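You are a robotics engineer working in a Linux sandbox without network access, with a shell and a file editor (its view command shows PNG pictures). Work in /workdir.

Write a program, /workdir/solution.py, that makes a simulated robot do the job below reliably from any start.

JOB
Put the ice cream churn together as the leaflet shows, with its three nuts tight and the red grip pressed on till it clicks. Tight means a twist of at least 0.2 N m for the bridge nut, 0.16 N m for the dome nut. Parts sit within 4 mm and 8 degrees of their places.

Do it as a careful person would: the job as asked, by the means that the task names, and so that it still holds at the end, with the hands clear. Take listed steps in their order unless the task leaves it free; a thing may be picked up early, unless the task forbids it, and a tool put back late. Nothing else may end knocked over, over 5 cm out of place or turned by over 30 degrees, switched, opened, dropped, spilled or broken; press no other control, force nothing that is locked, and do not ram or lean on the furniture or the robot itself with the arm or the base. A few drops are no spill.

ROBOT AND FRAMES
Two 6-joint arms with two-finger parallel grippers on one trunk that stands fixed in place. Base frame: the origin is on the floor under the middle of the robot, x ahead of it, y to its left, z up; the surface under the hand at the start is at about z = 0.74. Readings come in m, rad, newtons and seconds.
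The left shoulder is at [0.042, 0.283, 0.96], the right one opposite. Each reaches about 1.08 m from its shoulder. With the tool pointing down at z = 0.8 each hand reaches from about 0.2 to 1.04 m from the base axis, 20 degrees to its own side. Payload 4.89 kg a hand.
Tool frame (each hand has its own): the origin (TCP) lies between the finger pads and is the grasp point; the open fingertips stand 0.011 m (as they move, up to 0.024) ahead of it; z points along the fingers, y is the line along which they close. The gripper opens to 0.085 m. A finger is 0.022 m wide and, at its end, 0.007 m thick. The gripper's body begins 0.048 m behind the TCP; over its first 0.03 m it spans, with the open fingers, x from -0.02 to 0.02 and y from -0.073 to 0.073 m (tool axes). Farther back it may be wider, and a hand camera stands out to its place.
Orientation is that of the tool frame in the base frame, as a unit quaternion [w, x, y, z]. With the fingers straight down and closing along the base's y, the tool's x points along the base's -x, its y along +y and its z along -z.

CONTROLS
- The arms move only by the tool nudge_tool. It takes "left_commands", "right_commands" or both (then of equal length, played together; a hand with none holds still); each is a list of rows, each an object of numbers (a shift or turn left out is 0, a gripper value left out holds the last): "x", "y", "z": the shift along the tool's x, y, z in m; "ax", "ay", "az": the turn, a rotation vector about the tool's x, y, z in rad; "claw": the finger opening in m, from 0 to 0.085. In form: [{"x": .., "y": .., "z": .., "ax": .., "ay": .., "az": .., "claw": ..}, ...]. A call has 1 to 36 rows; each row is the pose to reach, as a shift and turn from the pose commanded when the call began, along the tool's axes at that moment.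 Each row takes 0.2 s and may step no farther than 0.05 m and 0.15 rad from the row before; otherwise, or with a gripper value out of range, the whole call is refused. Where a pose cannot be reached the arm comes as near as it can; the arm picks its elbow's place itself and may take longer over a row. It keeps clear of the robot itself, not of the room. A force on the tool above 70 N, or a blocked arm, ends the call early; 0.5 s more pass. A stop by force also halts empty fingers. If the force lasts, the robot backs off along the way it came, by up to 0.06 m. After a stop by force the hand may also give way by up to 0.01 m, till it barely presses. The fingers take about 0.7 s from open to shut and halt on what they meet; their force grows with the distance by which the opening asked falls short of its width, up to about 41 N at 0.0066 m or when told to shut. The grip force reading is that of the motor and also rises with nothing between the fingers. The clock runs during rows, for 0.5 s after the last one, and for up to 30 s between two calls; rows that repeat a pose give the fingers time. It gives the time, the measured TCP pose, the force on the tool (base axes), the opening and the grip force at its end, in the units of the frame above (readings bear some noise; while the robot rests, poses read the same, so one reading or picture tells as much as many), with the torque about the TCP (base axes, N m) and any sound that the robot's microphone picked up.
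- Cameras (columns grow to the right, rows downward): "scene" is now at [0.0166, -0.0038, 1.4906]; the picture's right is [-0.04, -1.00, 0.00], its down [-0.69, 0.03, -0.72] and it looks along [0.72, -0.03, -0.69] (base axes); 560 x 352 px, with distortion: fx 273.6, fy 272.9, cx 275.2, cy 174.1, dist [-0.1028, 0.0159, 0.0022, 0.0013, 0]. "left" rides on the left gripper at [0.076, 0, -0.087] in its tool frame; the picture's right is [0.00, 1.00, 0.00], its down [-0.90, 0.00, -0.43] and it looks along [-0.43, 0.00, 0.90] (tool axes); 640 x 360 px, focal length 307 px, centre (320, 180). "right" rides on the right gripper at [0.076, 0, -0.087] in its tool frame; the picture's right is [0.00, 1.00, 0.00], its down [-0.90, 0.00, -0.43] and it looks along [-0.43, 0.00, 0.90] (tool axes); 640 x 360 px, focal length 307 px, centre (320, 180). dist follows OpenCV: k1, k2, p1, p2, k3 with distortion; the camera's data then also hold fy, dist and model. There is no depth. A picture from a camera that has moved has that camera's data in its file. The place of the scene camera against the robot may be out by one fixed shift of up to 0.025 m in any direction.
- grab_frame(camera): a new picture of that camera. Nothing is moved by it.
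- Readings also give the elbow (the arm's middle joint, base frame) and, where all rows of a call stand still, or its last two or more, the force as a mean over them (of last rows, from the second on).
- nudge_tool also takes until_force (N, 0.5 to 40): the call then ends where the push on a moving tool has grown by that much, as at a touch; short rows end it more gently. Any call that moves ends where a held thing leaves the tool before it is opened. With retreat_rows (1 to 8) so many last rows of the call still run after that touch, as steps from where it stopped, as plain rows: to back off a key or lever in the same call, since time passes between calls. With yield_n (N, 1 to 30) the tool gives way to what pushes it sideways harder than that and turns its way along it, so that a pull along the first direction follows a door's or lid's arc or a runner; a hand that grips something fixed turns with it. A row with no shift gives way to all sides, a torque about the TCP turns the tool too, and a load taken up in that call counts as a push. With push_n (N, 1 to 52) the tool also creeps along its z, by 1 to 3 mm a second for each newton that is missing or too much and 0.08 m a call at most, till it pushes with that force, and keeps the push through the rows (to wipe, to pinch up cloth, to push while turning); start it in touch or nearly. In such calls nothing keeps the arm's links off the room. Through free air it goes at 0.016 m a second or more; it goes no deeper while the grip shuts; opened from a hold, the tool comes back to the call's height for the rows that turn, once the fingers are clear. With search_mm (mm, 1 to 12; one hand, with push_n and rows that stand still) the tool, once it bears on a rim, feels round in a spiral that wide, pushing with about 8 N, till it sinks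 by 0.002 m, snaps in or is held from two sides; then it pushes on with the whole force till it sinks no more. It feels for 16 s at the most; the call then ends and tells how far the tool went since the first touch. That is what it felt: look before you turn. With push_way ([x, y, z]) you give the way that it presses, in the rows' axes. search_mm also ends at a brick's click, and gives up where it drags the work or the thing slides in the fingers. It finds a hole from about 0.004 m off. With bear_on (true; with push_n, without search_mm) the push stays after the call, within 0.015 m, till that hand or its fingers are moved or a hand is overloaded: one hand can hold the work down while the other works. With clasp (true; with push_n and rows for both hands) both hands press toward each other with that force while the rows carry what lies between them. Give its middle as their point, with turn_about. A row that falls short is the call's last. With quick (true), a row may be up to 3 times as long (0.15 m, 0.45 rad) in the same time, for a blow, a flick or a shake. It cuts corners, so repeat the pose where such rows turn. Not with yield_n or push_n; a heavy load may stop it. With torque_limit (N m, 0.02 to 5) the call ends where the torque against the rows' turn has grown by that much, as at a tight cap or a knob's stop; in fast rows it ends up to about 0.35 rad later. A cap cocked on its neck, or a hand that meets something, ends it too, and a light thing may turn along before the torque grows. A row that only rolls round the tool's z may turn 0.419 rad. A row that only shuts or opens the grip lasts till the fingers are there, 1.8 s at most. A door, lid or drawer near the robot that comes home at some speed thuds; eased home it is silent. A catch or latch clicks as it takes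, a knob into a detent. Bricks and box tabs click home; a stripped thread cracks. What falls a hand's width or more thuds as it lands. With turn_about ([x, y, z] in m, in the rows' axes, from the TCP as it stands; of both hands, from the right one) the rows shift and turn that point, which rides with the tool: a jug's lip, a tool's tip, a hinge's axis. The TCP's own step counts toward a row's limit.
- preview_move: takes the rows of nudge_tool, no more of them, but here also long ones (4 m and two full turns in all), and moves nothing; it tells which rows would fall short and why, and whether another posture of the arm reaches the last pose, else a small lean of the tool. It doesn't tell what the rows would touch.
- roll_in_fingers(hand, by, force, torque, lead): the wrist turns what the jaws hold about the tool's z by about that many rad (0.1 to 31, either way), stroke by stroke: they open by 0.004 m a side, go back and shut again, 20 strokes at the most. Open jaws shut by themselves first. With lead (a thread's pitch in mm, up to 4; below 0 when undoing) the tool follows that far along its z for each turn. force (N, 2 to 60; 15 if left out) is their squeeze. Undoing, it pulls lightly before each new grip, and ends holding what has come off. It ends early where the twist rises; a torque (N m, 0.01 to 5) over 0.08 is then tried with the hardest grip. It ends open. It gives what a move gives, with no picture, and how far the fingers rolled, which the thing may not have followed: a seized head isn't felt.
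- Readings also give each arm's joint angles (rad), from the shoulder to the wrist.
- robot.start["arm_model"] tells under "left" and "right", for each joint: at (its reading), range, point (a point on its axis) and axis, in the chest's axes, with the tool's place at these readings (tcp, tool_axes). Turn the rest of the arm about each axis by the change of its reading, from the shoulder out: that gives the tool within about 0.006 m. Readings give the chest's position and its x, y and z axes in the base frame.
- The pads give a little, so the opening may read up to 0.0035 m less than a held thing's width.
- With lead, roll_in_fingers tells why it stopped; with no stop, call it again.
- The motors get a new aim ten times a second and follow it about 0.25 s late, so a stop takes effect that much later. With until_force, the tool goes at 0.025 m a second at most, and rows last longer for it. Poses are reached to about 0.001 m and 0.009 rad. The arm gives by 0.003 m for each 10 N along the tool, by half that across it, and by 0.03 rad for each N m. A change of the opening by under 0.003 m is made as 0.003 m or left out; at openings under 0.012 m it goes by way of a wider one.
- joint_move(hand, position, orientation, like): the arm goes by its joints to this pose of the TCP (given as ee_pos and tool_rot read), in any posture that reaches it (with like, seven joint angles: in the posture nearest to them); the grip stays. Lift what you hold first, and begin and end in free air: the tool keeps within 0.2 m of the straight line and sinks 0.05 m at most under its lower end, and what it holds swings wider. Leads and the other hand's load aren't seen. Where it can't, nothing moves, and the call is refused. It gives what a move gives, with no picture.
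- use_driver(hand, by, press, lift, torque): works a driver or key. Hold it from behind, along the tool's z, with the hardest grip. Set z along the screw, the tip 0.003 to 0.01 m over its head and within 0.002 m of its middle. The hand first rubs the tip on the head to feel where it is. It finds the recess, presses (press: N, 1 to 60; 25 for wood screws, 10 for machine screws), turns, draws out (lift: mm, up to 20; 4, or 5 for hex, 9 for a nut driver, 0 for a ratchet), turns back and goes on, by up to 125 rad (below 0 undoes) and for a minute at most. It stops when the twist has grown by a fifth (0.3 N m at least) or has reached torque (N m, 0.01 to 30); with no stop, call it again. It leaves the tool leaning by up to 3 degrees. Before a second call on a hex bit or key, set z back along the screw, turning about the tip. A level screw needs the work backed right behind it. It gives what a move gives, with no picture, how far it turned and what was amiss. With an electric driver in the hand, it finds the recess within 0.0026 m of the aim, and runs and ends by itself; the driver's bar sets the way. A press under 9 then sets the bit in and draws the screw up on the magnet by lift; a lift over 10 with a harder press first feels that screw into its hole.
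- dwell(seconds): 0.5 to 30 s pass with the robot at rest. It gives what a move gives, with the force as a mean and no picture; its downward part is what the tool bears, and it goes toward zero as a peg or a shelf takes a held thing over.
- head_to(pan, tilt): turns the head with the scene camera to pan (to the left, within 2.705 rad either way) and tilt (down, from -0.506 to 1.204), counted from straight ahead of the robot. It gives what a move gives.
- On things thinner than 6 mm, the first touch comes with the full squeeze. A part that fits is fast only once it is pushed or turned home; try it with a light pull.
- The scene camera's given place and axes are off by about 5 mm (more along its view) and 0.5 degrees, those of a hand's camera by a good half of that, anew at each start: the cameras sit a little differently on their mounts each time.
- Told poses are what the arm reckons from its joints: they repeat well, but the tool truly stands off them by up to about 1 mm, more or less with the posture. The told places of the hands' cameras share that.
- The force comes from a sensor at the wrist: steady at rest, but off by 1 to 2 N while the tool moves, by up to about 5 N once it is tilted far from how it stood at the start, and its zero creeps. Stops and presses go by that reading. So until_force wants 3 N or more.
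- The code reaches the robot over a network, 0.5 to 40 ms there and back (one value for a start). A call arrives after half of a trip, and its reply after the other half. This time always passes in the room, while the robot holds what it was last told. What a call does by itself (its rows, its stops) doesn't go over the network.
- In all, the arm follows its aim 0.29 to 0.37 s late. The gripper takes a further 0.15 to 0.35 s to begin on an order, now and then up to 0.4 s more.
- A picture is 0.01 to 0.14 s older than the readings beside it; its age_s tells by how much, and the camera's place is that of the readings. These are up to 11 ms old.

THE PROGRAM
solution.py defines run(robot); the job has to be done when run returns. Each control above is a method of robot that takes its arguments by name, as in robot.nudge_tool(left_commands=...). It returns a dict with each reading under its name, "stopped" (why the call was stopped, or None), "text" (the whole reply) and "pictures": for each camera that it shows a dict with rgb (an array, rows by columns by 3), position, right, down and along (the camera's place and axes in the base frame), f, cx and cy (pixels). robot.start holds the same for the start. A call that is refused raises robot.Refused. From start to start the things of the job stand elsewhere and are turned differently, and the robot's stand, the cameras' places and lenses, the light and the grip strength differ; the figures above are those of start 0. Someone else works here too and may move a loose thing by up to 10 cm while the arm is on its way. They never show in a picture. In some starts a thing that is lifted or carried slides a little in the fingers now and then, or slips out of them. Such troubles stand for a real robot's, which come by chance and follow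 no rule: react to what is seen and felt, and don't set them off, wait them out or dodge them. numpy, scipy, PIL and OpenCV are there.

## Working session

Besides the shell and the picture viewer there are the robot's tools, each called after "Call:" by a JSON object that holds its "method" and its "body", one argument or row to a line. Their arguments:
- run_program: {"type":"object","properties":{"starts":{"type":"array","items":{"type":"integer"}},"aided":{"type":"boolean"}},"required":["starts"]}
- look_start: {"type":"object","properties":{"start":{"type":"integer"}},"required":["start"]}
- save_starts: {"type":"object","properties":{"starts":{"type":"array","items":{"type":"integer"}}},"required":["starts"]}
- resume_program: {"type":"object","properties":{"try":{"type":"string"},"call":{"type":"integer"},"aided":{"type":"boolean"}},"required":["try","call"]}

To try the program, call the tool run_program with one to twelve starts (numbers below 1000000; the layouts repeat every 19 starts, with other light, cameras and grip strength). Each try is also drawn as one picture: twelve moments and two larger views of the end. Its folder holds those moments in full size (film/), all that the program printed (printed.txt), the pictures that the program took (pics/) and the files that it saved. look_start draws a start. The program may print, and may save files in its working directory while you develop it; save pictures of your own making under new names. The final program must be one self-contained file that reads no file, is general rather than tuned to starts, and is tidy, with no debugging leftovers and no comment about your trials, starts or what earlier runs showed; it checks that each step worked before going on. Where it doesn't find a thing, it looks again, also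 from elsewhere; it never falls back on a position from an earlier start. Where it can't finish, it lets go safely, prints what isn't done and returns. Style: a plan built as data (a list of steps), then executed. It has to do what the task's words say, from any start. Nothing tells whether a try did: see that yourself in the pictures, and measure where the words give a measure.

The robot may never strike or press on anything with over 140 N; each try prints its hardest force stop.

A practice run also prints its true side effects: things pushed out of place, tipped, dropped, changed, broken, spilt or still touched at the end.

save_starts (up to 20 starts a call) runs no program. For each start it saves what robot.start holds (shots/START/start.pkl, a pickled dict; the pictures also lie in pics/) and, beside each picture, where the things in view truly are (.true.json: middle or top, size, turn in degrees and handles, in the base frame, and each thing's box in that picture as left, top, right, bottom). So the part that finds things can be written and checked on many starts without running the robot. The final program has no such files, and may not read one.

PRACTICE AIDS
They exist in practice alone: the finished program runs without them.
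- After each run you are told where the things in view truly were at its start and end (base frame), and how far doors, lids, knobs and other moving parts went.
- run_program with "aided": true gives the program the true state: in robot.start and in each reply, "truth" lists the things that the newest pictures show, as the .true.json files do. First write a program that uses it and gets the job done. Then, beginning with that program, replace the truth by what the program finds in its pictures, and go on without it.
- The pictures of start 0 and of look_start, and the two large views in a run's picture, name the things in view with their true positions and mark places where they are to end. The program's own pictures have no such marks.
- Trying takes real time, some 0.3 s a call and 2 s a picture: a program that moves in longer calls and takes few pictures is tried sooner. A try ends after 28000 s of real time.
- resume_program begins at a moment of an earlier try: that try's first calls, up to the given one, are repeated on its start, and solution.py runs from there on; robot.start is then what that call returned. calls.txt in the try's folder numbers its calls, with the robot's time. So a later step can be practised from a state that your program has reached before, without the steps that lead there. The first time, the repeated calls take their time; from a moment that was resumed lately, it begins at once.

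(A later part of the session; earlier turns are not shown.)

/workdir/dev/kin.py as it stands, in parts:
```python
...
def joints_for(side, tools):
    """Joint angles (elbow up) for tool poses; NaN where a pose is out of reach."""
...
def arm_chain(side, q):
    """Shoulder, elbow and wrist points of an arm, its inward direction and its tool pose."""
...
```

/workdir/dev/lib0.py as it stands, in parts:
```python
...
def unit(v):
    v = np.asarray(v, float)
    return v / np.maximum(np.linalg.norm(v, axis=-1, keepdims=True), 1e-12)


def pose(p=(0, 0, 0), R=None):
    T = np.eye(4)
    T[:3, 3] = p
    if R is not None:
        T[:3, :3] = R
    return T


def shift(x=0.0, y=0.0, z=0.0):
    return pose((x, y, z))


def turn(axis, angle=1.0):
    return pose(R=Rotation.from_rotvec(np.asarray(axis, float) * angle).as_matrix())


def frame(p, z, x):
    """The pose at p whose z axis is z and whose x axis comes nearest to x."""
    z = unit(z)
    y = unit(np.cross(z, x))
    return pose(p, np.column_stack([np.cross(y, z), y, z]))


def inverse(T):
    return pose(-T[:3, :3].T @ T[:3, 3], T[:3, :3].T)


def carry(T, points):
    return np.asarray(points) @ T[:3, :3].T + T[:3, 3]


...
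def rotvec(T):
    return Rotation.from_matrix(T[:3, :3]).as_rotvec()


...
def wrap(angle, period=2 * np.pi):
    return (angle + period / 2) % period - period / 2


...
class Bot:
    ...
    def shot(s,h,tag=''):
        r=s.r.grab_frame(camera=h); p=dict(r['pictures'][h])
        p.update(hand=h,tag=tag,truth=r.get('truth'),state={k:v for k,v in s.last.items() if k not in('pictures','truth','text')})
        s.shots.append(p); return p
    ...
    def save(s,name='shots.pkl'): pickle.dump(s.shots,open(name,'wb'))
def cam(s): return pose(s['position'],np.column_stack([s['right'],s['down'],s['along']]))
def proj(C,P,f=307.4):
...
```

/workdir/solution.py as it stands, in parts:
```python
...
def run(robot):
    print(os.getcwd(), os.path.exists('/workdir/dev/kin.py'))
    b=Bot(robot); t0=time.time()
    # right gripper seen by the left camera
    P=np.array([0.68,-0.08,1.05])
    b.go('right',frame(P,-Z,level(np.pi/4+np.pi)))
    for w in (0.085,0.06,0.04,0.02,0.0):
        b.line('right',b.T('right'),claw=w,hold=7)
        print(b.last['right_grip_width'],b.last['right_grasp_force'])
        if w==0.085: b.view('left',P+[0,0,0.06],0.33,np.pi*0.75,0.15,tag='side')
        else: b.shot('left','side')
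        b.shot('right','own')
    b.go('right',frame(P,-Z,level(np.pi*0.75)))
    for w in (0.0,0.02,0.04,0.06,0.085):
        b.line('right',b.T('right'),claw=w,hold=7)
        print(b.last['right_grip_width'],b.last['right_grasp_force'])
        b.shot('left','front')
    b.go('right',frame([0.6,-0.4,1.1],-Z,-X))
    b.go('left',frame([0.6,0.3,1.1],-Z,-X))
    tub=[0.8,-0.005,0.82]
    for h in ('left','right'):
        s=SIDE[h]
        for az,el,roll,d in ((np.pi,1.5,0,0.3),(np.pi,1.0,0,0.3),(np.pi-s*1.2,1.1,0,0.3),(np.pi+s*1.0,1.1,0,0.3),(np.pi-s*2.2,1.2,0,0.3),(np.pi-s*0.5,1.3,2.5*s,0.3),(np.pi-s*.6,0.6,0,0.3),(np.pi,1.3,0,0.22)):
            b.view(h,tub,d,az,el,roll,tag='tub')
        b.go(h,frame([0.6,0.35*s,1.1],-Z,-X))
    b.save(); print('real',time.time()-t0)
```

View /workdir/v/a.png

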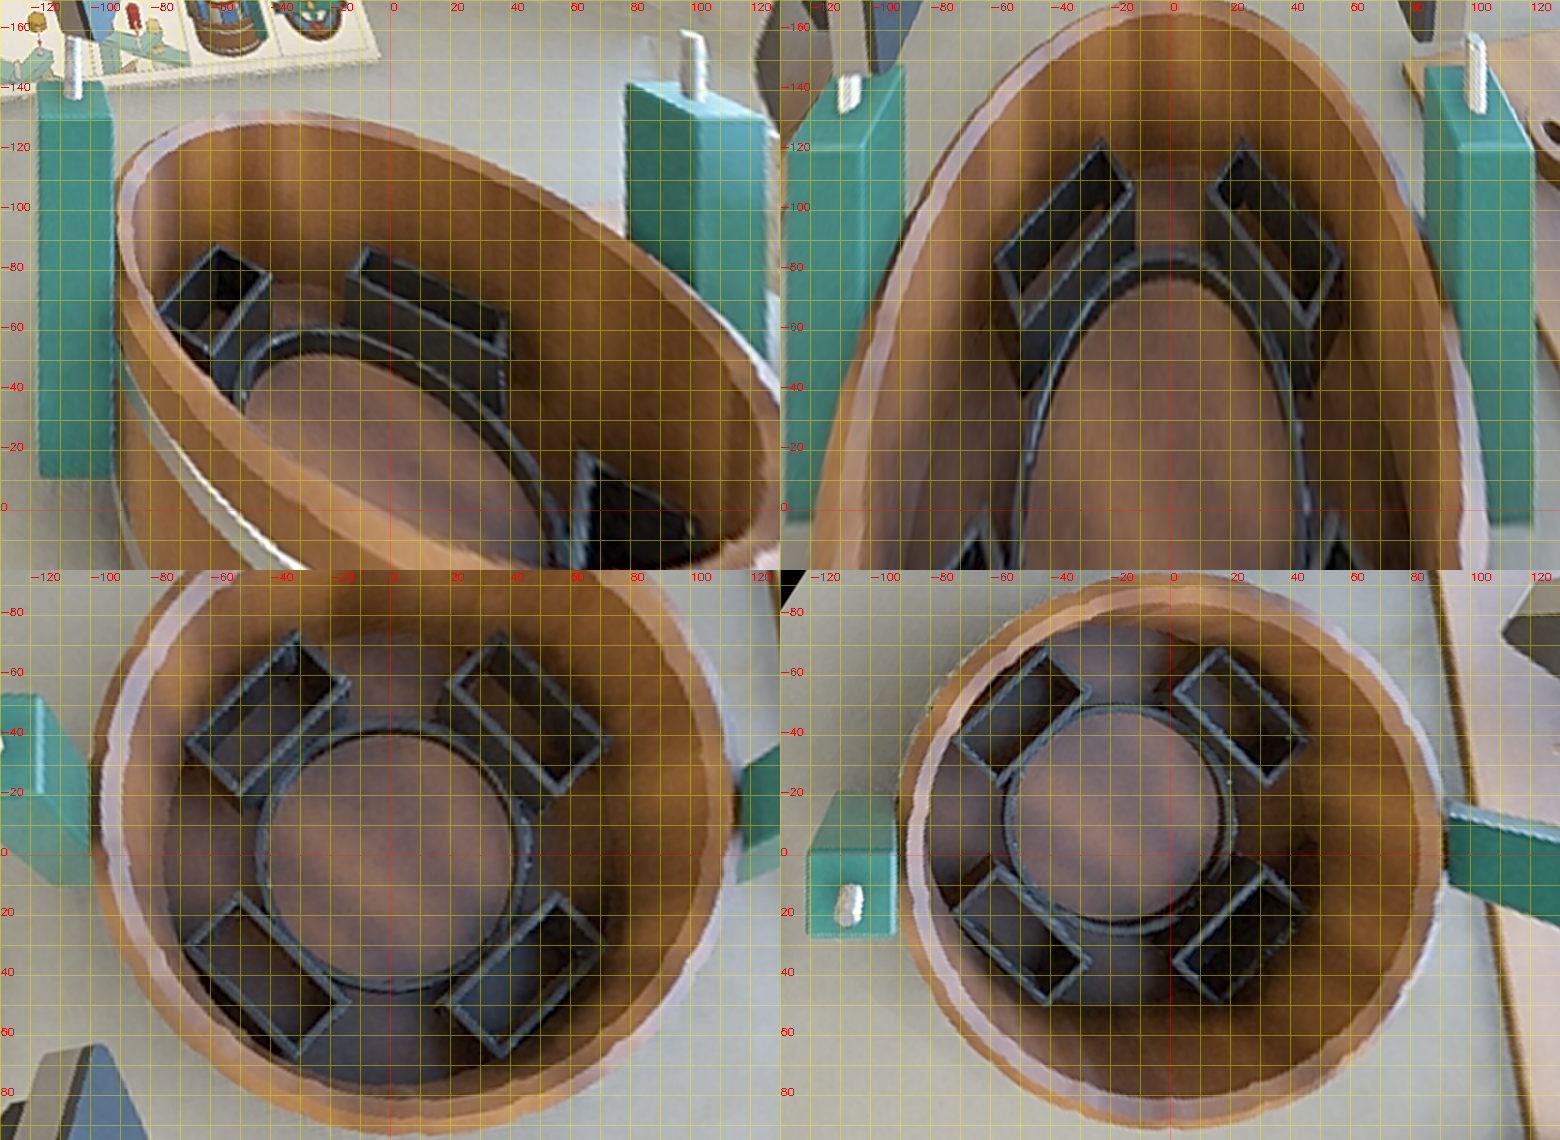

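```bash
cd /workdir; cat > src/20_solids.py <<'EOF'
# ----------------------------------------------------------------------------- solids

MM = 1e-3
EDGE_STEP = 1.0 * MM
CREASE = np.cos(np.radians(38))


def circle(radius, x=0.0, y=0.0, corners=24):
    a = np.arange(corners) * 2 * np.pi / corners
    return np.column_stack([x + radius * np.cos(a), y + radius * np.sin(a)])


def rectangle(length, width, x=0.0, y=0.0):
    return np.array([(-1, -1), (1, -1), (1, 1), (-1, 1)]) * (length / 2, width / 2) + (x, y)


def outward(corners):
    along = unit(np.roll(corners, -1, 0) - corners)
    return np.column_stack([along[:, 1], -along[:, 0]])


def polygon_distance(corners, normals, sides, points):
    """Signed distance of plane points from a polygon, taken from the given sides."""
    a, run = corners[sides], (np.roll(corners, -1, 0) - corners)[sides]
    rel = points[:, None] - a
    share = np.clip((rel * run).sum(-1) / (run * run).sum(-1), 0, 1)
    gap = np.linalg.norm(rel - share[..., None] * run, axis=-1)
    side = (rel * normals[sides]).sum(-1)
    nearest = np.argmin(gap - 1e-4 * np.abs(side), axis=1)
    rows = np.arange(len(points))
    return np.where(side[rows, nearest] < 0, -1, 1) * gap[rows, nearest]


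class Solid:
    """A rigid piece. Each of its edges is (start, end, normal of one face, normal of the other)."""

    def __init__(self, edges, paint, at):
        self.paint = paint
        self.at = np.eye(4) if at is None else at
        self.back = inverse(self.at)
        samples = []
        for start, end, one, other in edges:
            count = max(1, round(np.linalg.norm(end - start) / EDGE_STEP))
            points = start + np.outer((np.arange(count) + 0.5) / count, end - start)
            samples.append(np.hstack([points, np.tile(np.r_[unit(end - start), one, other], (count, 1))]))
        self.samples = np.vstack(samples).reshape(-1, 4, 3) @ self.at[:3, :3].T
        self.samples[:, 0] += self.at[:3, 3]
        self.centre = (self.samples[:, 0].min(0) + self.samples[:, 0].max(0)) / 2
        self.radius = np.linalg.norm(self.samples[:, 0] - self.centre, axis=1).max() + EDGE_STEP


class Round(Solid):
    """A turned piece, from its section: (radius, height) in mm, counter-clockwise."""

    def __init__(self, section, paint=None, at=None):
        self.corners = np.array(section, float) * MM
        self.normals = outward(self.corners)
        self.ends = np.roll(self.corners, -1, 0)
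        self.sides = np.flatnonzero(self.corners[:, 0] + self.ends[:, 0] > 0)
        count = int(np.clip(np.sqrt(self.corners[:, 0].max() / MM) * 9, 24, 64))
        spokes = circle(1, corners=count)
        faces = unit(spokes + np.roll(spokes, -1, 0))

        def spun(pair, spoke):
            return np.array([*(pair[0] * spoke), pair[1]])

        edges = []
        for i, (corner, normal) in enumerate(zip(self.corners, self.normals)):
            if corner[0] > 0:
                edges += [(spun(corner, spokes[k - 1]), spun(corner, spokes[k]), spun(normal, faces[k - 1]),
                           spun(self.normals[i - 1], faces[k - 1])) for k in range(count)]
            if i in self.sides and normal[0] > 0.2:
                edges += [(spun(corner, spokes[k]), spun(self.ends[i], spokes[k]), spun(normal, faces[k - 1]),
                           spun(normal, faces[k])) for k in range(count)]
        super().__init__(edges, paint, at)

    def distance(self, points):
        p = carry(self.back, points)
        flat = np.column_stack([np.hypot(p[:, 0], p[:, 1]), p[:, 2]])
        return polygon_distance(self.corners, self.normals, self.sides, flat)

    def depth(self, eye, rays):
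        o, d = carry(self.back, eye), rays @ self.back[:3, :3].T
        start, run, n = self.corners[self.sides], (self.ends - self.corners)[self.sides], self.normals[self.sides]
        k = (n * start).sum(1) - n[:, 1] * o[2]
        dz = d[:, 2:] * n[:, 1]
        a = (d[:, :2] ** 2).sum(1)[:, None] * n[:, 0] ** 2 - dz ** 2
        b = (d[:, :2] @ o[:2])[:, None] * n[:, 0] ** 2 + k * dz
        c = (o[:2] @ o[:2]) * n[:, 0] ** 2 - k ** 2
        best = np.full(len(d), np.inf)
        with np.errstate(invalid="ignore", divide="ignore"):
            root = np.sqrt(b * b - a * c + 1e-15)
            for t in ((-b - root) / a, (-b + root) / a):
                dr = np.hypot(o[0] + t * d[:, :1], o[1] + t * d[:, 1:2]) - start[:, 0]
                dh = o[2] + t * d[:, 2:] - start[:, 1]
                share = (dr * run[:, 0] + dh * run[:, 1]) / (run * run).sum(1)
                on = (t > 0) & (share >= 0) & (share <= 1) & (np.abs(dr * n[:, 0] + dh * n[:, 1]) < 1e-4)
                best = np.minimum(best, np.where(on, t, np.inf).min(1))
        return best


class Block(Solid):
    """A convex outline (mm, counter-clockwise) drawn out from one height to another, with through holes."""

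    def __init__(self, outline, low, high, paint=None, at=None, holes=()):
        self.corners = np.array(outline, float) * MM
        self.normals = outward(self.corners)
        self.low, self.high = low * MM, high * MM
        edges = []
        for k, loop in enumerate([self.corners] + [np.array(hole)[::-1] * MM for hole in holes]):
            walls = np.column_stack([outward(loop), np.zeros(len(loop))])
            for i in range(len(loop)):
                for height, face in ((self.low, -Z), (self.high, Z)):
                    edges.append((np.r_[loop[i - 1], height], np.r_[loop[i], height], face, walls[i - 1]))
                if k == 0:
                    edges.append((np.r_[loop[i], self.low], np.r_[loop[i], self.high], walls[i - 1], walls[i]))
        super().__init__(edges, paint, at)

    def distance(self, points):
        p = carry(self.back, points)
        side = polygon_distance(self.corners, self.normals, slice(None), p[:, :2])
        end = np.maximum(self.low - p[:, 2], p[:, 2] - self.high)
        return np.hypot(np.maximum(side, 0), np.maximum(end, 0)) + np.minimum(np.maximum(side, end), 0)

    def depth(self, eye, rays):
        o, d = carry(self.back, eye), rays @ self.back[:3, :3].T
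        room = np.r_[((self.corners - o[:2]) * self.normals).sum(1), self.high - o[2], o[2] - self.low]
        rate = np.column_stack([d[:, :2] @ self.normals.T, d[:, 2], -d[:, 2]])
        t = room / np.where(np.abs(rate) < 1e-9, 1e-9, rate)
        enter = np.where(rate < -1e-9, t, -np.inf).max(1)
        leave = np.where(rate < -1e-9, np.inf, t).min(1)
        return np.where((enter < leave) & (enter > 0), enter, np.inf)


def rod(radius, low, high, paint=None, at=None):
    return Round([(0, low), (radius, low), (radius, high), (0, high)], paint, at)


def depth_of(solids, eye, rays):
    """How far each ray runs from the eye till it meets one of the solids."""
    best = np.full(len(rays), np.inf)
    for solid in solids:
        to = solid.centre - eye
        near = np.flatnonzero(to @ to - (rays @ to) ** 2 < solid.radius ** 2)
        if len(near):
            best[near] = np.minimum(best[near], solid.depth(eye, rays[near]))
    return best


class Shape:
    """Solids that move as one. Those given as bulk hide and hinder, but their edges are not looked for."""

    def __init__(self, solids, bulk=()):
        self.solids = list(solids) + list(bulk)
        self.samples = np.vstack([s.samples for s in solids])
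        self.paints = np.concatenate([np.full(len(s.samples), s.paint or "", "U8") for s in solids])
        self.sharp = (self.samples[:, 2] * self.samples[:, 3]).sum(1) < CREASE
        self.points = np.vstack([s.samples[:, 0] for s in self.solids])
        self.centre = (self.points.min(0) + self.points.max(0)) / 2
        self.radius = np.linalg.norm(self.points - self.centre, axis=1).max()
        cells = np.round(self.points / max(2.5 * MM, self.radius / 9)).astype(int)
        self.skin = self.points[np.unique(cells, axis=0, return_index=True)[1]]

    def distance(self, points, within=0.03):
        """Signed distance of points from the shape; exact where it is less than `within`."""
        best = np.full(len(points), within)
        for solid in self.solids:
            near = np.flatnonzero(((points - solid.centre) ** 2).sum(1) < (solid.radius + within) ** 2)
            if len(near):
                best[near] = np.minimum(best[near], solid.distance(points[near]))
        return best

    def edges(self, eye, spacing):
        """Edge points seen from the eye: place, direction, way out of the shape, paint, whether on its outline."""
        to_eye = eye - self.samples[:, 0]
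        front = (self.samples[:, 2:] * to_eye[:, None]).sum(-1) > 0
        rim = front[:, 0] != front[:, 1]
        rows = np.flatnonzero(rim | (self.sharp & front[:, 0]))
        seen_length = np.linalg.norm(np.cross(self.samples[rows, 1], unit(to_eye[rows])), axis=1) * EDGE_STEP
        rows = rows[np.diff(np.floor(np.cumsum(seen_length) / spacing), prepend=0) > 0]
        points, along = self.samples[rows, 0], self.samples[rows, 1]
        out = unit(self.samples[rows, 2] + self.samples[rows, 3])
        probe = points + 0.6 * MM * out - eye
        reach = np.linalg.norm(probe, axis=1)
        met = depth_of(self.solids, eye, probe / reach[:, None])
        keep = met > reach
        return points[keep], along[keep], out[keep], self.paints[rows][keep], (rim[rows] & np.isinf(met))[keep]


EOF
cat > src/40_vision.py <<'EOF'
# ----------------------------------------------------------------------------- pictures

NOMINAL_MOUNT = pose((0.0764, 0, -0.0864), [[0, -0.90266, -0.43036], [1, 0, 0], [0, -0.43036, 0.90266]])


def ramp(value, zero, one):
    return np.clip((value - zero) / (one - zero), 0, 1)


def nudged(T, step):
    """The pose T shifted by step[:3] and turned about its own origin by step[3:], in the outer axes."""
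    return pose(T[:3, 3] + step[:3], turn(step[3:])[:3, :3] @ T[:3, :3])


def step_between(A, B):
    return np.r_[B[:3, 3] - A[:3, 3], rotvec(B @ inverse(A))]


class Shot:
    """A picture from a hand's camera, with the tool pose and opening at that moment."""

    def __init__(self, picture, hand, opening):
        self.hand, self.opening = hand, opening
        self.rgb = np.asarray(picture["rgb"])[..., :3]
        self.smooth = cv2.GaussianBlur(self.rgb.astype(np.float32), (0, 0), 0.7)
        self.focal, self.middle = picture["f"], np.array([picture["cx"], picture["cy"]]) - 0.5
        axes = Rotation.from_matrix(np.column_stack([picture[k] for k in ("right", "down", "along")]))
        self.tool = pose(picture["position"], axes.as_matrix()) @ inverse(NOMINAL_MOUNT)
        self.masks = {}

    @property
    def camera(self):
        return self.tool @ self.hand.mount

    def pixels(self, points):
        q = carry(inverse(self.camera), points)
        return q[..., :2] / np.maximum(q[..., 2:], 1e-3) * self.focal + self.middle

    def rays(self, pixels):
        flat = (np.asarray(pixels, float) - self.middle) / self.focal
        return unit(np.concatenate([flat, np.ones_like(flat[..., :1])], -1)) @ self.camera[:3, :3].T

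    def on_level(self, pixels, height):
        eye, rays = self.camera[:3, 3], self.rays(pixels)
        return eye + rays * ((height - eye[2]) / np.minimum(rays[..., 2:], -1e-3))

    def mask(self, paint):
        if paint not in self.masks:
            self.masks[paint] = paint_mask(self, paint).astype(np.float32)
        return self.masks[paint]

    def inside(self, pixels, border=3):
        height, width = self.rgb.shape[:2]
        return ((pixels >= border) & (pixels <= (width - 1 - border, height - 1 - border))).all(-1)

    def hidden(self, points, things):
        """Which points lie behind one of the things."""
        eye = self.camera[:3, 3]
        reach = np.linalg.norm(points - eye, axis=1)
        rays = (points - eye) / reach[:, None]
        met = np.full(len(points), np.inf)
        for shape, T in things:
            met = np.minimum(met, depth_of(shape.solids, carry(inverse(T), eye), rays @ T[:3, :3]))
        return met < reach - 1.5 * MM


def sample(image, pixels):
    """An image's values at an (n, m, 2) array of pixel places."""
    pixels = np.asarray(pixels, np.float32)
    return cv2.remap(image, pixels[..., 0], pixels[..., 1], cv2.INTER_LINEAR, borderMode=cv2.BORDER_REPLICATE)


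class Match:
    """A shape's visible edge points in one picture, each with the picture's edges that lie near it."""

    def __init__(self, shot, shape, T, reach, others=(), spacing=3.0):
        self.shot = shot
        eye = carry(inverse(T), shot.camera[:3, 3])
        scale = np.linalg.norm(eye - shape.centre) / shot.focal
        points, along, out, paints, outline = shape.edges(eye, max(spacing * scale, shape.radius / 40))
        self.total = max(len(points), 1)
        world = carry(T, points)
        pixels = shot.pixels(world)
        keep = np.flatnonzero(shot.inside(pixels))
        keep = keep[~shot.hidden(world[keep], others)]
        self.points, self.pixels, paints, outline = points[keep], pixels[keep], paints[keep], outline[keep]
        self.outline = outline
        if not len(keep):
            return
        tangent = unit(shot.pixels(carry(T, self.points + MM * along[keep])) - self.pixels)
        self.normals = tangent[:, ::-1] * (1, -1)
        away = shot.pixels(carry(T, self.points + MM * out[keep])) - self.pixels
        self.normals *= np.where((self.normals * away).sum(1) < 0, -1, 1)[:, None]

        steps = np.arange(-np.ceil(reach) - 2.5, np.ceil(reach) + 2.6, 0.5)
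        line = self.pixels[:, None] + steps[:, None] * self.normals[:, None]
        one, other = (sample(shot.smooth, line + sign * tangent[:, None]) for sign in (-1, 1))
        colour = (one + other + sample(shot.smooth, line)) / 3
        rise = np.linalg.norm(colour[:, 2:] - colour[:, :-2], axis=-1)
        slant = np.linalg.norm(one - other, axis=-1)[:, 1:-1] / 2
        before, here, after = rise[:, 3:-5], rise[:, 4:-4], rise[:, 5:-3]
        peak = (here >= before) & (here > after)
        bend = np.minimum(before - 2 * here + after, -1e-6)
        self.offsets = steps[5:-5] + np.where(peak, 0.25 * (before - after) / bend, 0)
        straight = here ** 2 / (here ** 2 + 4 * slant[:, 4:-4] ** 2 + 1e-6)
        self.quality = peak * straight * here ** 2 / (here ** 2 + EDGE_CONTRAST ** 2)
        for paint in set(paints) - {""}:
            rows = paints == paint
            cover = sample(shot.mask(paint), line[rows])
            inner, outer = cover[:, 1:-9], cover[:, 9:-1]
            fits = np.where(outline[rows, None], inner * (1 - outer), 0.6 * np.maximum(inner, outer))
            self.quality[rows] *= 0.1 + 0.9 * fits

    def __len__(self):
        return len(self.points)

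    def misses(self, T, sigma):
        """For each point, how far its likeliest edge lies from it at pose T, and how sure that edge is."""
        now = ((self.shot.pixels(carry(T, self.points)) - self.pixels) * self.normals).sum(1)
        gaps = self.offsets - now[:, None]
        weights = self.quality * np.exp(-0.5 * (gaps / sigma) ** 2)
        best = weights.argmax(1)[:, None]
        return np.take_along_axis(gaps, best, 1)[:, 0], np.take_along_axis(weights, best, 1)[:, 0]

    def equations(self, T, sigma):
        """Weighted rows for a step of the shape, the same for a step of the camera's mount, and their targets."""
        gaps, weights = self.misses(T, sigma)
        world, camera = carry(T, self.points), self.shot.camera
        q = carry(inverse(camera), world)
        pull = np.column_stack([self.normals, -(self.normals * q[:, :2]).sum(1) / q[:, 2]]) * self.shot.focal / q[:, 2:]
        pull = pull @ camera[:3, :3].T
        weights = np.sqrt(weights * min(1.0, 40 / len(self)))[:, None] / (0.35 + 0.15 * sigma)
        by_shape = np.hstack([pull, np.cross(world - T[:3, 3], pull)])
        axes = self.shot.tool[:3, :3]
        by_mount = -np.hstack([pull @ axes, np.cross(world - camera[:3, 3], pull) @ axes])
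        return by_shape * weights, by_mount * weights, gaps * weights[:, 0]


EDGE_CONTRAST = 9.0


def stiffness(shifts, turns, axes=np.eye(3)):
    """The information matrix of a pose known to these spreads along and about the given axes."""
    both = np.kron(np.eye(2), axes)
    return both @ np.diag(np.r_[np.broadcast_to(shifts, 3), np.broadcast_to(turns, 3)] ** -2.0) @ both.T


def fit(shape, T, shots, prior, others=(), reaches=(8, 4, 2), anchor=None):
    """Move a pose till the shape's edges lie on the pictures' edges. Returns the pose and how well they do."""
    anchor = T if anchor is None else anchor
    for reach in reaches:
        matches = [Match(s, shape, T, reach, list(others) + s.fingers()) for s in shots]
        matches = [m for m in matches if len(m) > 5]
        for sigma in np.geomspace(reach * 0.8, reach * 0.4, 5):
            H, g = prior.copy(), prior @ step_between(T, anchor)
            for match in matches:
                rows, _, targets = match.equations(T, sigma)
                H, g = H + rows.T @ rows, g + rows.T @ targets
            T = nudged(T, np.linalg.solve(H, g))
    return T, agreement(matches, T)


def agreement(matches, T):
    """The share of the edge points that lie on a fitting edge of the pictures."""
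    if not matches:
        return 0.0
    found = sum(m.misses(T, 1.0)[1].sum() for m in matches)
    return float(found / (sum(len(m) for m in matches) + 15))


EOF
cat > /tmp/a.py <<'EOF'
import sys; sys.path.insert(0,'/workdir/dev')
from lib0 import *
import json
# colour survey: crops of things in all start pictures
rows=[]
for name in ('freezer pack','rim ring','churn lid','churn crank','brass bush','dome nut','bridge nut','short spacer','churn dasher','cream can'):
    row=[]
    for i in range(19):
        best=None
        for c in ('left','right'):
            for t in json.load(open(f'shots/{i}/pics/000_{c}.true.json'))['things']:
                if t['name']==name and 'box' in t:
                    b=t['box']; a=(b[2]-b[0])*(b[3]-b[1])
                    if best is None or a>best[0]: best=(a,c,b)
        im=np.zeros((88,88,3),np.uint8)
        if best:
            I=cv2.imread(f'shots/{i}/pics/000_{best[1]}.png'); b=best[2]; r=max(b[2]-b[0],b[3]-b[1])*0.75+4
            im=cv2.resize(cv2.getRectSubPix(I,(int(2*r),int(2*r)),((b[0]+b[2])/2,(b[1]+b[3])/2)),(88,88),interpolation=cv2.INTER_CUBIC)
        row.append(im)
    rows.append(np.hstack(row))
cv2.imwrite('v/a.png',np.vstack(rows))
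EOF
python3 /tmp/a.py
```

```text
(no output)
```

View /workdir/v/a.png

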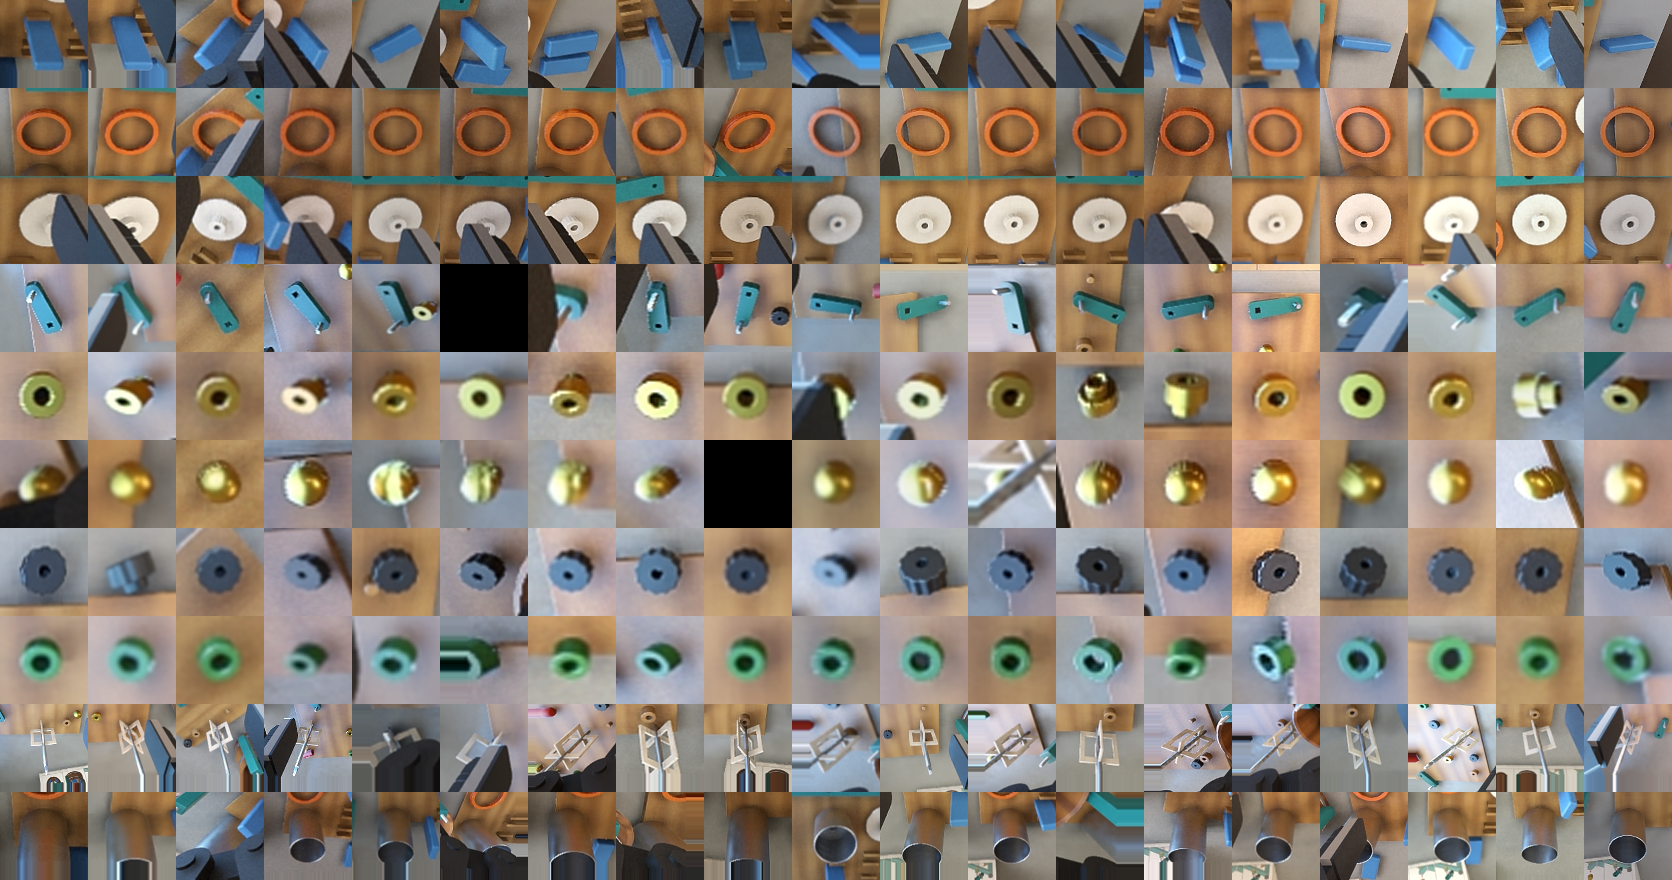

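```bash
cd /workdir; cat > src/25_parts.py <<'EOF'
# ----------------------------------------------------------------------------- the churn's parts (mm; z up as fitted)

TABLE, BOARD = 0.74, 0.748
POST_SPAN, POST_TOP, TUB_FLOOR, POCKET_RADIUS = 104, 138, 8, 61


def pocket_place(k, height=0.0):
    return turn(Z, np.pi / 4 + k * np.pi / 2) @ shift(0, POCKET_RADIUS * MM, height * MM)


def tub_shape():
    solids = [Round([(0, 0), (88, 0), (92, 80), (84, 80), (80, TUB_FLOOR), (0, TUB_FLOOR)])]
    for x in (-POST_SPAN, POST_SPAN):
        solids += [Block(rectangle(22, 22, x), 12, POST_TOP, "teal"), rod(3.2, POST_TOP, 161, at=shift(x * MM))]
    solids += [Block(rectangle(51, 25), TUB_FLOOR, 30, at=pocket_place(k), holes=[rectangle(47, 21)]) for k in range(4)]
    solids += [Round([(43, TUB_FLOOR), (46, TUB_FLOOR), (46, 16), (43, 16)])]
    return Shape(solids)


def dasher_shape():
    upright = [turn(Z, a) @ turn(X, np.pi / 2) for a in (0, np.pi / 2)]
    paddles = [Block(rectangle(*size), -2, 2, at=at) for at in upright
               for size in ((72, 6, 0, 17), (72, 6, 0, 67), (6, 44, 33, 42), (6, 44, -33, 42))]
    return Shape(paddles + [rod(5, 0, 152), Block(rectangle(8, 8), 152, 163), rod(3, 163, 177)])


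def crank_shape():
    ends = [(5, -12.5), (9, -8), (9, 8), (5, 12.5), (-62, 10), (-66, 6), (-66, -6), (-62, -10)]
    return Shape([Block(ends, 0, 11, "teal", holes=[rectangle(9, 9)]), rod(3.5, 11, 33, at=shift(-55 * MM))])


SHAPES = {
    "tub": tub_shape(),
    "can": Shape([Round([(0, 0), (42, 0), (42, 100), (40.5, 100), (40.5, 3), (10, 3), (10, 11), (6, 11), (6, 3), (0, 3)])]),
    "pack": Shape([Block(rectangle(44, 18), 0, 95, "blue")]),
    "dasher": dasher_shape(),
    "ring": Shape([Round([(43, 0), (46, 0), (46, 13), (38, 13), (38, 7), (43, 7)], "orange")]),
    "lid": Shape([Round([(6, 0), (37, 0), (37, 7), (45, 7), (45, 10), (13, 10), (13, 25), (6, 25)], "white")]),
    "bridge": Shape([Block(rectangle(234, 34), 0, 10, "teal",
                           holes=[circle(8.3), circle(4, POST_SPAN), circle(4, -POST_SPAN)])]),
    "nut": Shape([Round([(3.5, 0), (8, 0), (8, 6), (13.7, 6), (13.7, 18), (3.5, 18)], "dark")]),
    "bush": Shape([Round([(5.5, 0), (8, 0), (8, 8), (12.7, 8), (12.7, 20), (5.5, 20)], "brass")]),
    "spacer": Shape([Round([(5.7, 0), (10.5, 0), (10.5, 11.5), (5.7, 11.5)], "green")]),
    "crank": crank_shape(),
    "dome": Shape([Round([(3.5, 0), (12, 0), (12, 10), (10.4, 15), (6, 18.6), (0, 19.6), (0, 10), (3.5, 10)], "brass")]),
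    "grip": Shape([Round([(4, 0), (11, 0), (11, 36), (8, 41), (0, 41), (0, 24), (4, 24)], "red")]),
}


EOF
cat > src/30_arm.py <<'EOF'
# ----------------------------------------------------------------------------- the robot's own body

SIDE = {"left": 1, "right": -1}
UPPER_ARM, FOREARM, WRIST_SIDE, WRIST_OUT, HAND_LENGTH = 0.425, 0.392, 0.134, 0.1, 0.242
JOINT_LOW = np.array([-2.9, -1.6, 0.25, -1.1, 0.22, -3.0])
JOINT_HIGH = np.array([2.9, 1.9, 2.75, 4.7, 2.9, 3.0])
WIDE_OPEN = 0.085


EOF
sed -n '/^def shoulder/,$p' dev/kin.py >> src/30_arm.py; cat >> src/30_arm.py <<'EOF'


def reachable(side, tools):
    return np.isfinite(joints_for(side, tools)).all(-1)


def tip_ahead(opening):
    """How far the fingertips stand ahead of the tool's origin: they swing forward as they shut."""
    swing = 0.0376 - (WIDE_OPEN - opening) / 2
    return np.sqrt(0.0571 ** 2 - swing ** 2) - 0.0322


def beads(start, end, radius, step):
    count = max(2, int(np.ceil(np.linalg.norm(np.subtract(end, start)) / step)) + 1)
    return np.column_stack([np.linspace(start, end, count), np.full(count, radius)])


def lattice(xs, ys, zs, radius):
    return np.array([(x, y, z, radius) for x in xs for y in ys for z in zs], float)


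def finger_joints(opening):
    """Pad face and tip, and the (y, z) of a finger's two lower pivots and its outer knuckle, in mm."""
    face, tip = opening / 2 / MM, tip_ahead(opening) / MM
    swing = np.radians(30 - 37 * opening / WIDE_OPEN)
    knuckle = (30.6 + 31 * np.cos(swing), -83 + 38 * np.sin(swing))
    return face, tip, (face + 7.5, tip - 46.5), (face + 25, tip - 51), knuckle


@functools.cache
def gripper_balls(opening_mm):
    """Balls (x, y, z, radius) that cover the gripper, with a little room round all but the fingers."""
    face, tip, inner, outer, knuckle = finger_joints(opening_mm * MM)
    finger = [lattice(np.linspace(-10, 10, 5), (face + 1, face + 6), tip - np.array([1, 5, 10, 17, 24, 31, 37]), 1),
              lattice((-6, 0, 6), [face + 11], tip - np.array([8, 14, 21, 28, 35]), 2)]
    for x in (-8, 8):
        finger += [beads((x, *inner), (x, *outer), 7.5, 9), beads((x, *outer), (x, *knuckle), 9, 10)]
    finger += [beads((x, *inner), (x, 12.7, -79), 7.5, 9) for x in (-12, 0, 12)]
    finger = np.vstack(finger)
    body = [lattice((-9, 0, 9), (-15, -5, 5, 15), [-56], 8), lattice([0], (-24, 0, 24), [-82], 24),
            lattice((-24, 0, 24), (-16, 16), [-118], 19), beads((0, 0, -140), (0, 0, -200), 44, 20),
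            lattice([-45], (-8, 8), (-94, -112), 17), lattice([81], (-4, 4), [-100], 22), lattice([55], [0], [-115], 14)]
    return np.vstack([finger, finger * (1, -1, 1, 1)] + body) * MM


@functools.cache
def finger_shape(opening_mm):
    """The fingers as far as they show in the hand's own camera; only the pads' edges are looked for."""
    face, tip, inner, outer, knuckle = finger_joints(opening_mm * MM)
    pads, links = [], []
    for at in (np.eye(4), turn(Z, np.pi)):
        pads.append(Block(rectangle(22, 6.5, 0, face + 3.25), tip - 37.5, tip, at=at))
        links.append(Block(rectangle(17, 8, 0, face + 10), tip - 45, tip - 5, at=at))
        for a, b, width in ((inner, outer, 32), (outer, knuckle, 32), (inner, (12.7, -79), 41)):
            start, run = np.array([0, *a]), np.array([0, *b]) - (0, *a)
            links.append(Block(rectangle(width, 17), -8, np.linalg.norm(run) + 8, at=at @ frame(start * MM, run, X)))
    return Shape(pads, links)


def arm_balls(side, q):
    """Balls that cover an arm from its elbow to its flange, with room to spare."""
    (_, elbow, wrist1, wrist2, wrist3), inward, tool = arm_chain(side, q)
    link, z = unit(wrist3 - wrist2), tool[:3, 2]
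    return np.vstack([beads(elbow, elbow + 0.14 * inward, 0.085, 0.07), beads(elbow, wrist1, 0.06, 0.05),
                      beads(wrist1 - 0.03 * inward, wrist2, 0.06, 0.04), beads(wrist2 - 0.03 * link, wrist3, 0.058, 0.04),
                      beads(wrist3 - 0.03 * z, wrist3 + 0.02 * z, 0.056, 0.03)])


def placed(T, balls):
    return np.column_stack([carry(T, balls[:, :3]), balls[:, 3]])


EOF
cat > src/35_paint.py <<'EOF'
def paint_mask(shot, paint):
    hue, strength, light = np.moveaxis(cv2.cvtColor(shot.smooth / 255, cv2.COLOR_RGB2HSV), -1, 0)
    def tone(middle, half):
        return ramp(np.abs(wrap(hue - middle, 360)), half + 8, half)
    if paint == "teal": return tone(175, 20) * ramp(strength, 0.15, 0.35)
    if paint == "blue": return tone(212, 12) * ramp(strength, 0.25, 0.45)
    if paint == "green": return tone(130, 35) * ramp(strength, 0.15, 0.35)
    if paint == "red": return tone(350, 15) * ramp(strength, 0.25, 0.45)
    if paint == "orange": return tone(14, 8) * ramp(strength, 0.5, 0.7)
    if paint == "brass": return tone(52, 12) * ramp(strength, 0.2, 0.4)
    if paint == "white": return ramp(strength, 0.3, 0.18) * ramp(light, 0.5, 0.7)
    if paint == "dark": return ramp(light, 0.6, 0.4) * (1 - tone(30, 20) * ramp(strength, 0.2, 0.4))


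EOF
cat > dev/head.py <<'EOF'
import functools

import cv2
import numpy as np
from scipy.spatial.transform import Rotation

EOF
python3 - <<'EOF'
p='/workdir/src/40_vision.py'; s=open(p).read()
s=s.replace('''    def inside(self, pixels''','''    def fingers(self):
        return [(finger_shape(round(self.opening / MM)), self.tool)]

    def inside(self, pixels''')
open(p,'w').write(s)
EOF
cat > dev/dv.py <<'EOF'
import glob,pickle,time,json,sys
_src=open('/workdir/dev/head.py').read()+''.join(open(f).read() for f in sorted(glob.glob('/workdir/src/*.py')))
open('/tmp/_all.py','w').write(_src)
exec(compile(_src,'/tmp/_all.py','exec'))
np.set_printoptions(precision=3,suppress=True,linewidth=170)
class FakeHand:
    def __init__(s,side): s.side=side; s.mount=NOMINAL_MOUNT.copy()
def load(path):
    H={h:FakeHand(h) for h in SIDE}; out=[]
    for p in pickle.load(open(path,'rb')):
        s=Shot(p,H[p['hand']],p['state'][p['hand']+'_grip_width']); s.tag=p['tag']; s.truth=p['truth']; s.state=p['state']; out.append(s)
    return H,out
def savei(n,im): cv2.imwrite(n,np.ascontiguousarray(im[...,::-1]))
def overlay(shot,shape,T,size=400,others=(),gamma=0.8,centre=None,radius=None,dots=True):
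    c=carry(T,shape.centre if centre is None else centre); d=np.linalg.norm(c-shot.camera[:3,3])
    px=shot.pixels(c); r=(radius or shape.radius)/d*shot.focal*1.15+3; k=size/(2*r)
    A=np.array([[k,0,size/2-k*px[0]],[0,k,size/2-k*px[1]]])
    im=cv2.warpAffine((255*(shot.rgb/255.)**gamma).astype(np.uint8),A,(size,size),flags=cv2.INTER_CUBIC)
    if dots:
        m=Match(shot,shape,T,2,list(others)+(shot.fingers() if len(shape.solids)!=10 else []),spacing=min(3,7/k))
        if len(m):
            w=m.misses(T,1.0)[1]
            for p,q in zip(m.pixels,w):
                cv2.circle(im,tuple(np.round((A@[*p,1])*16).astype(int)),14,(0,255,0) if q>0.4 else (255,0,255),-1,cv2.LINE_AA,4)
    return im
def grid(ims,cols):
    ims=list(ims)
    while len(ims)%cols: ims.append(np.zeros_like(ims[0]))
    return np.vstack([np.hstack(ims[i:i+cols]) for i in range(0,len(ims),cols)])
def joint_fit(items,hands,reaches=(10,6,3,2,2),verbose=False):
    """items: list of [shape,T,shots,prior]; fits poses and mounts"""
    hs=list(hands); n=len(items); Pm=stiffness(0.003,0.006); anchors=[it[1] for it in items]
    for reach in reaches:
        for rep in range(3):
            N=6*(n+len(hs)); H=np.zeros((N,N)); g=np.zeros(N)
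            for i,(shape,T,shots,prior) in enumerate(items):
                H[6*i:6*i+6,6*i:6*i+6]+=prior; g[6*i:6*i+6]+=prior@step_between(T,anchors[i])
                for s in shots:
                    m=Match(s,shape,T,reach,s.fingers())
                    if len(m)<6: continue
                    a,b,t=m.equations(T,reach*(0.8,0.6,0.4)[rep]); j=n+hs.index(s.hand)
                    J=np.zeros((len(t),N)); J[:,6*i:6*i+6]=a; J[:,6*j:6*j+6]=b; H+=J.T@J; g+=J.T@t
            for j,h in enumerate(hs):
                k=6*(n+j); H[k:k+6,k:k+6]+=Pm; g[k:k+6]+=Pm@step_between(h.mount,NOMINAL_MOUNT)
            d=np.linalg.solve(H,g)
            for i in range(n): items[i][1]=nudged(items[i][1],d[6*i:6*i+6])
            for j,h in enumerate(hs): h.mount=nudged(h.mount,d[6*(n+j):6*(n+j)+6])
    return np.sqrt(np.diag(np.linalg.inv(H)))
EOF
cat > /tmp/a.py <<'EOF'
import sys; sys.path.insert(0,'/workdir/dev')
from dv import *
H,S=load('runs/004_start10/shots.pkl')
T=pose((0.8,-0.005,0.74))@turn(Z,np.radians(-93))
ims=[]
for h in H.values():
    sh=[s for s in S if s.tag=='tub' and s.hand is h]
    t0=time.time()
    it=[[SHAPES['tub'],T,sh,stiffness([.01,.01,.001],[.001,.001,.1])]]
    sd=joint_fit(it,[h]); Tt=it[0][1]
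    print(h.side,time.time()-t0,step_between(T,Tt)*1e3,step_between(NOMINAL_MOUNT,h.mount)*1e3,sd*1e3)
    ims+=[overlay(s,SHAPES['tub'],Tt,560,radius=0.115) for s in (sh[0],sh[3],sh[5])]
savei('v/a.png',grid(ims,3))
EOF
python3 /tmp/a.py
```

```text
left 0.7637240886688232 [-0.144  0.752  2.456 -0.083 -0.547 -4.974] [ 0.849 -1.771 -2.883  0.136 -2.731  1.361] [0.107 0.094 0.25  0.871 0.84  3.665 0.424 0.699 0.393 1.555 1.443 3.469]
right 0.852306604385376 [-0.877  0.889  3.098 -0.028  0.023 -6.373] [ 2.65   0.343 -8.72   4.227  2.557  2.145] [0.093 0.094 0.236 0.87  0.824 3.359 0.336 0.545 0.295 1.383 1.11  3.2  ]
```

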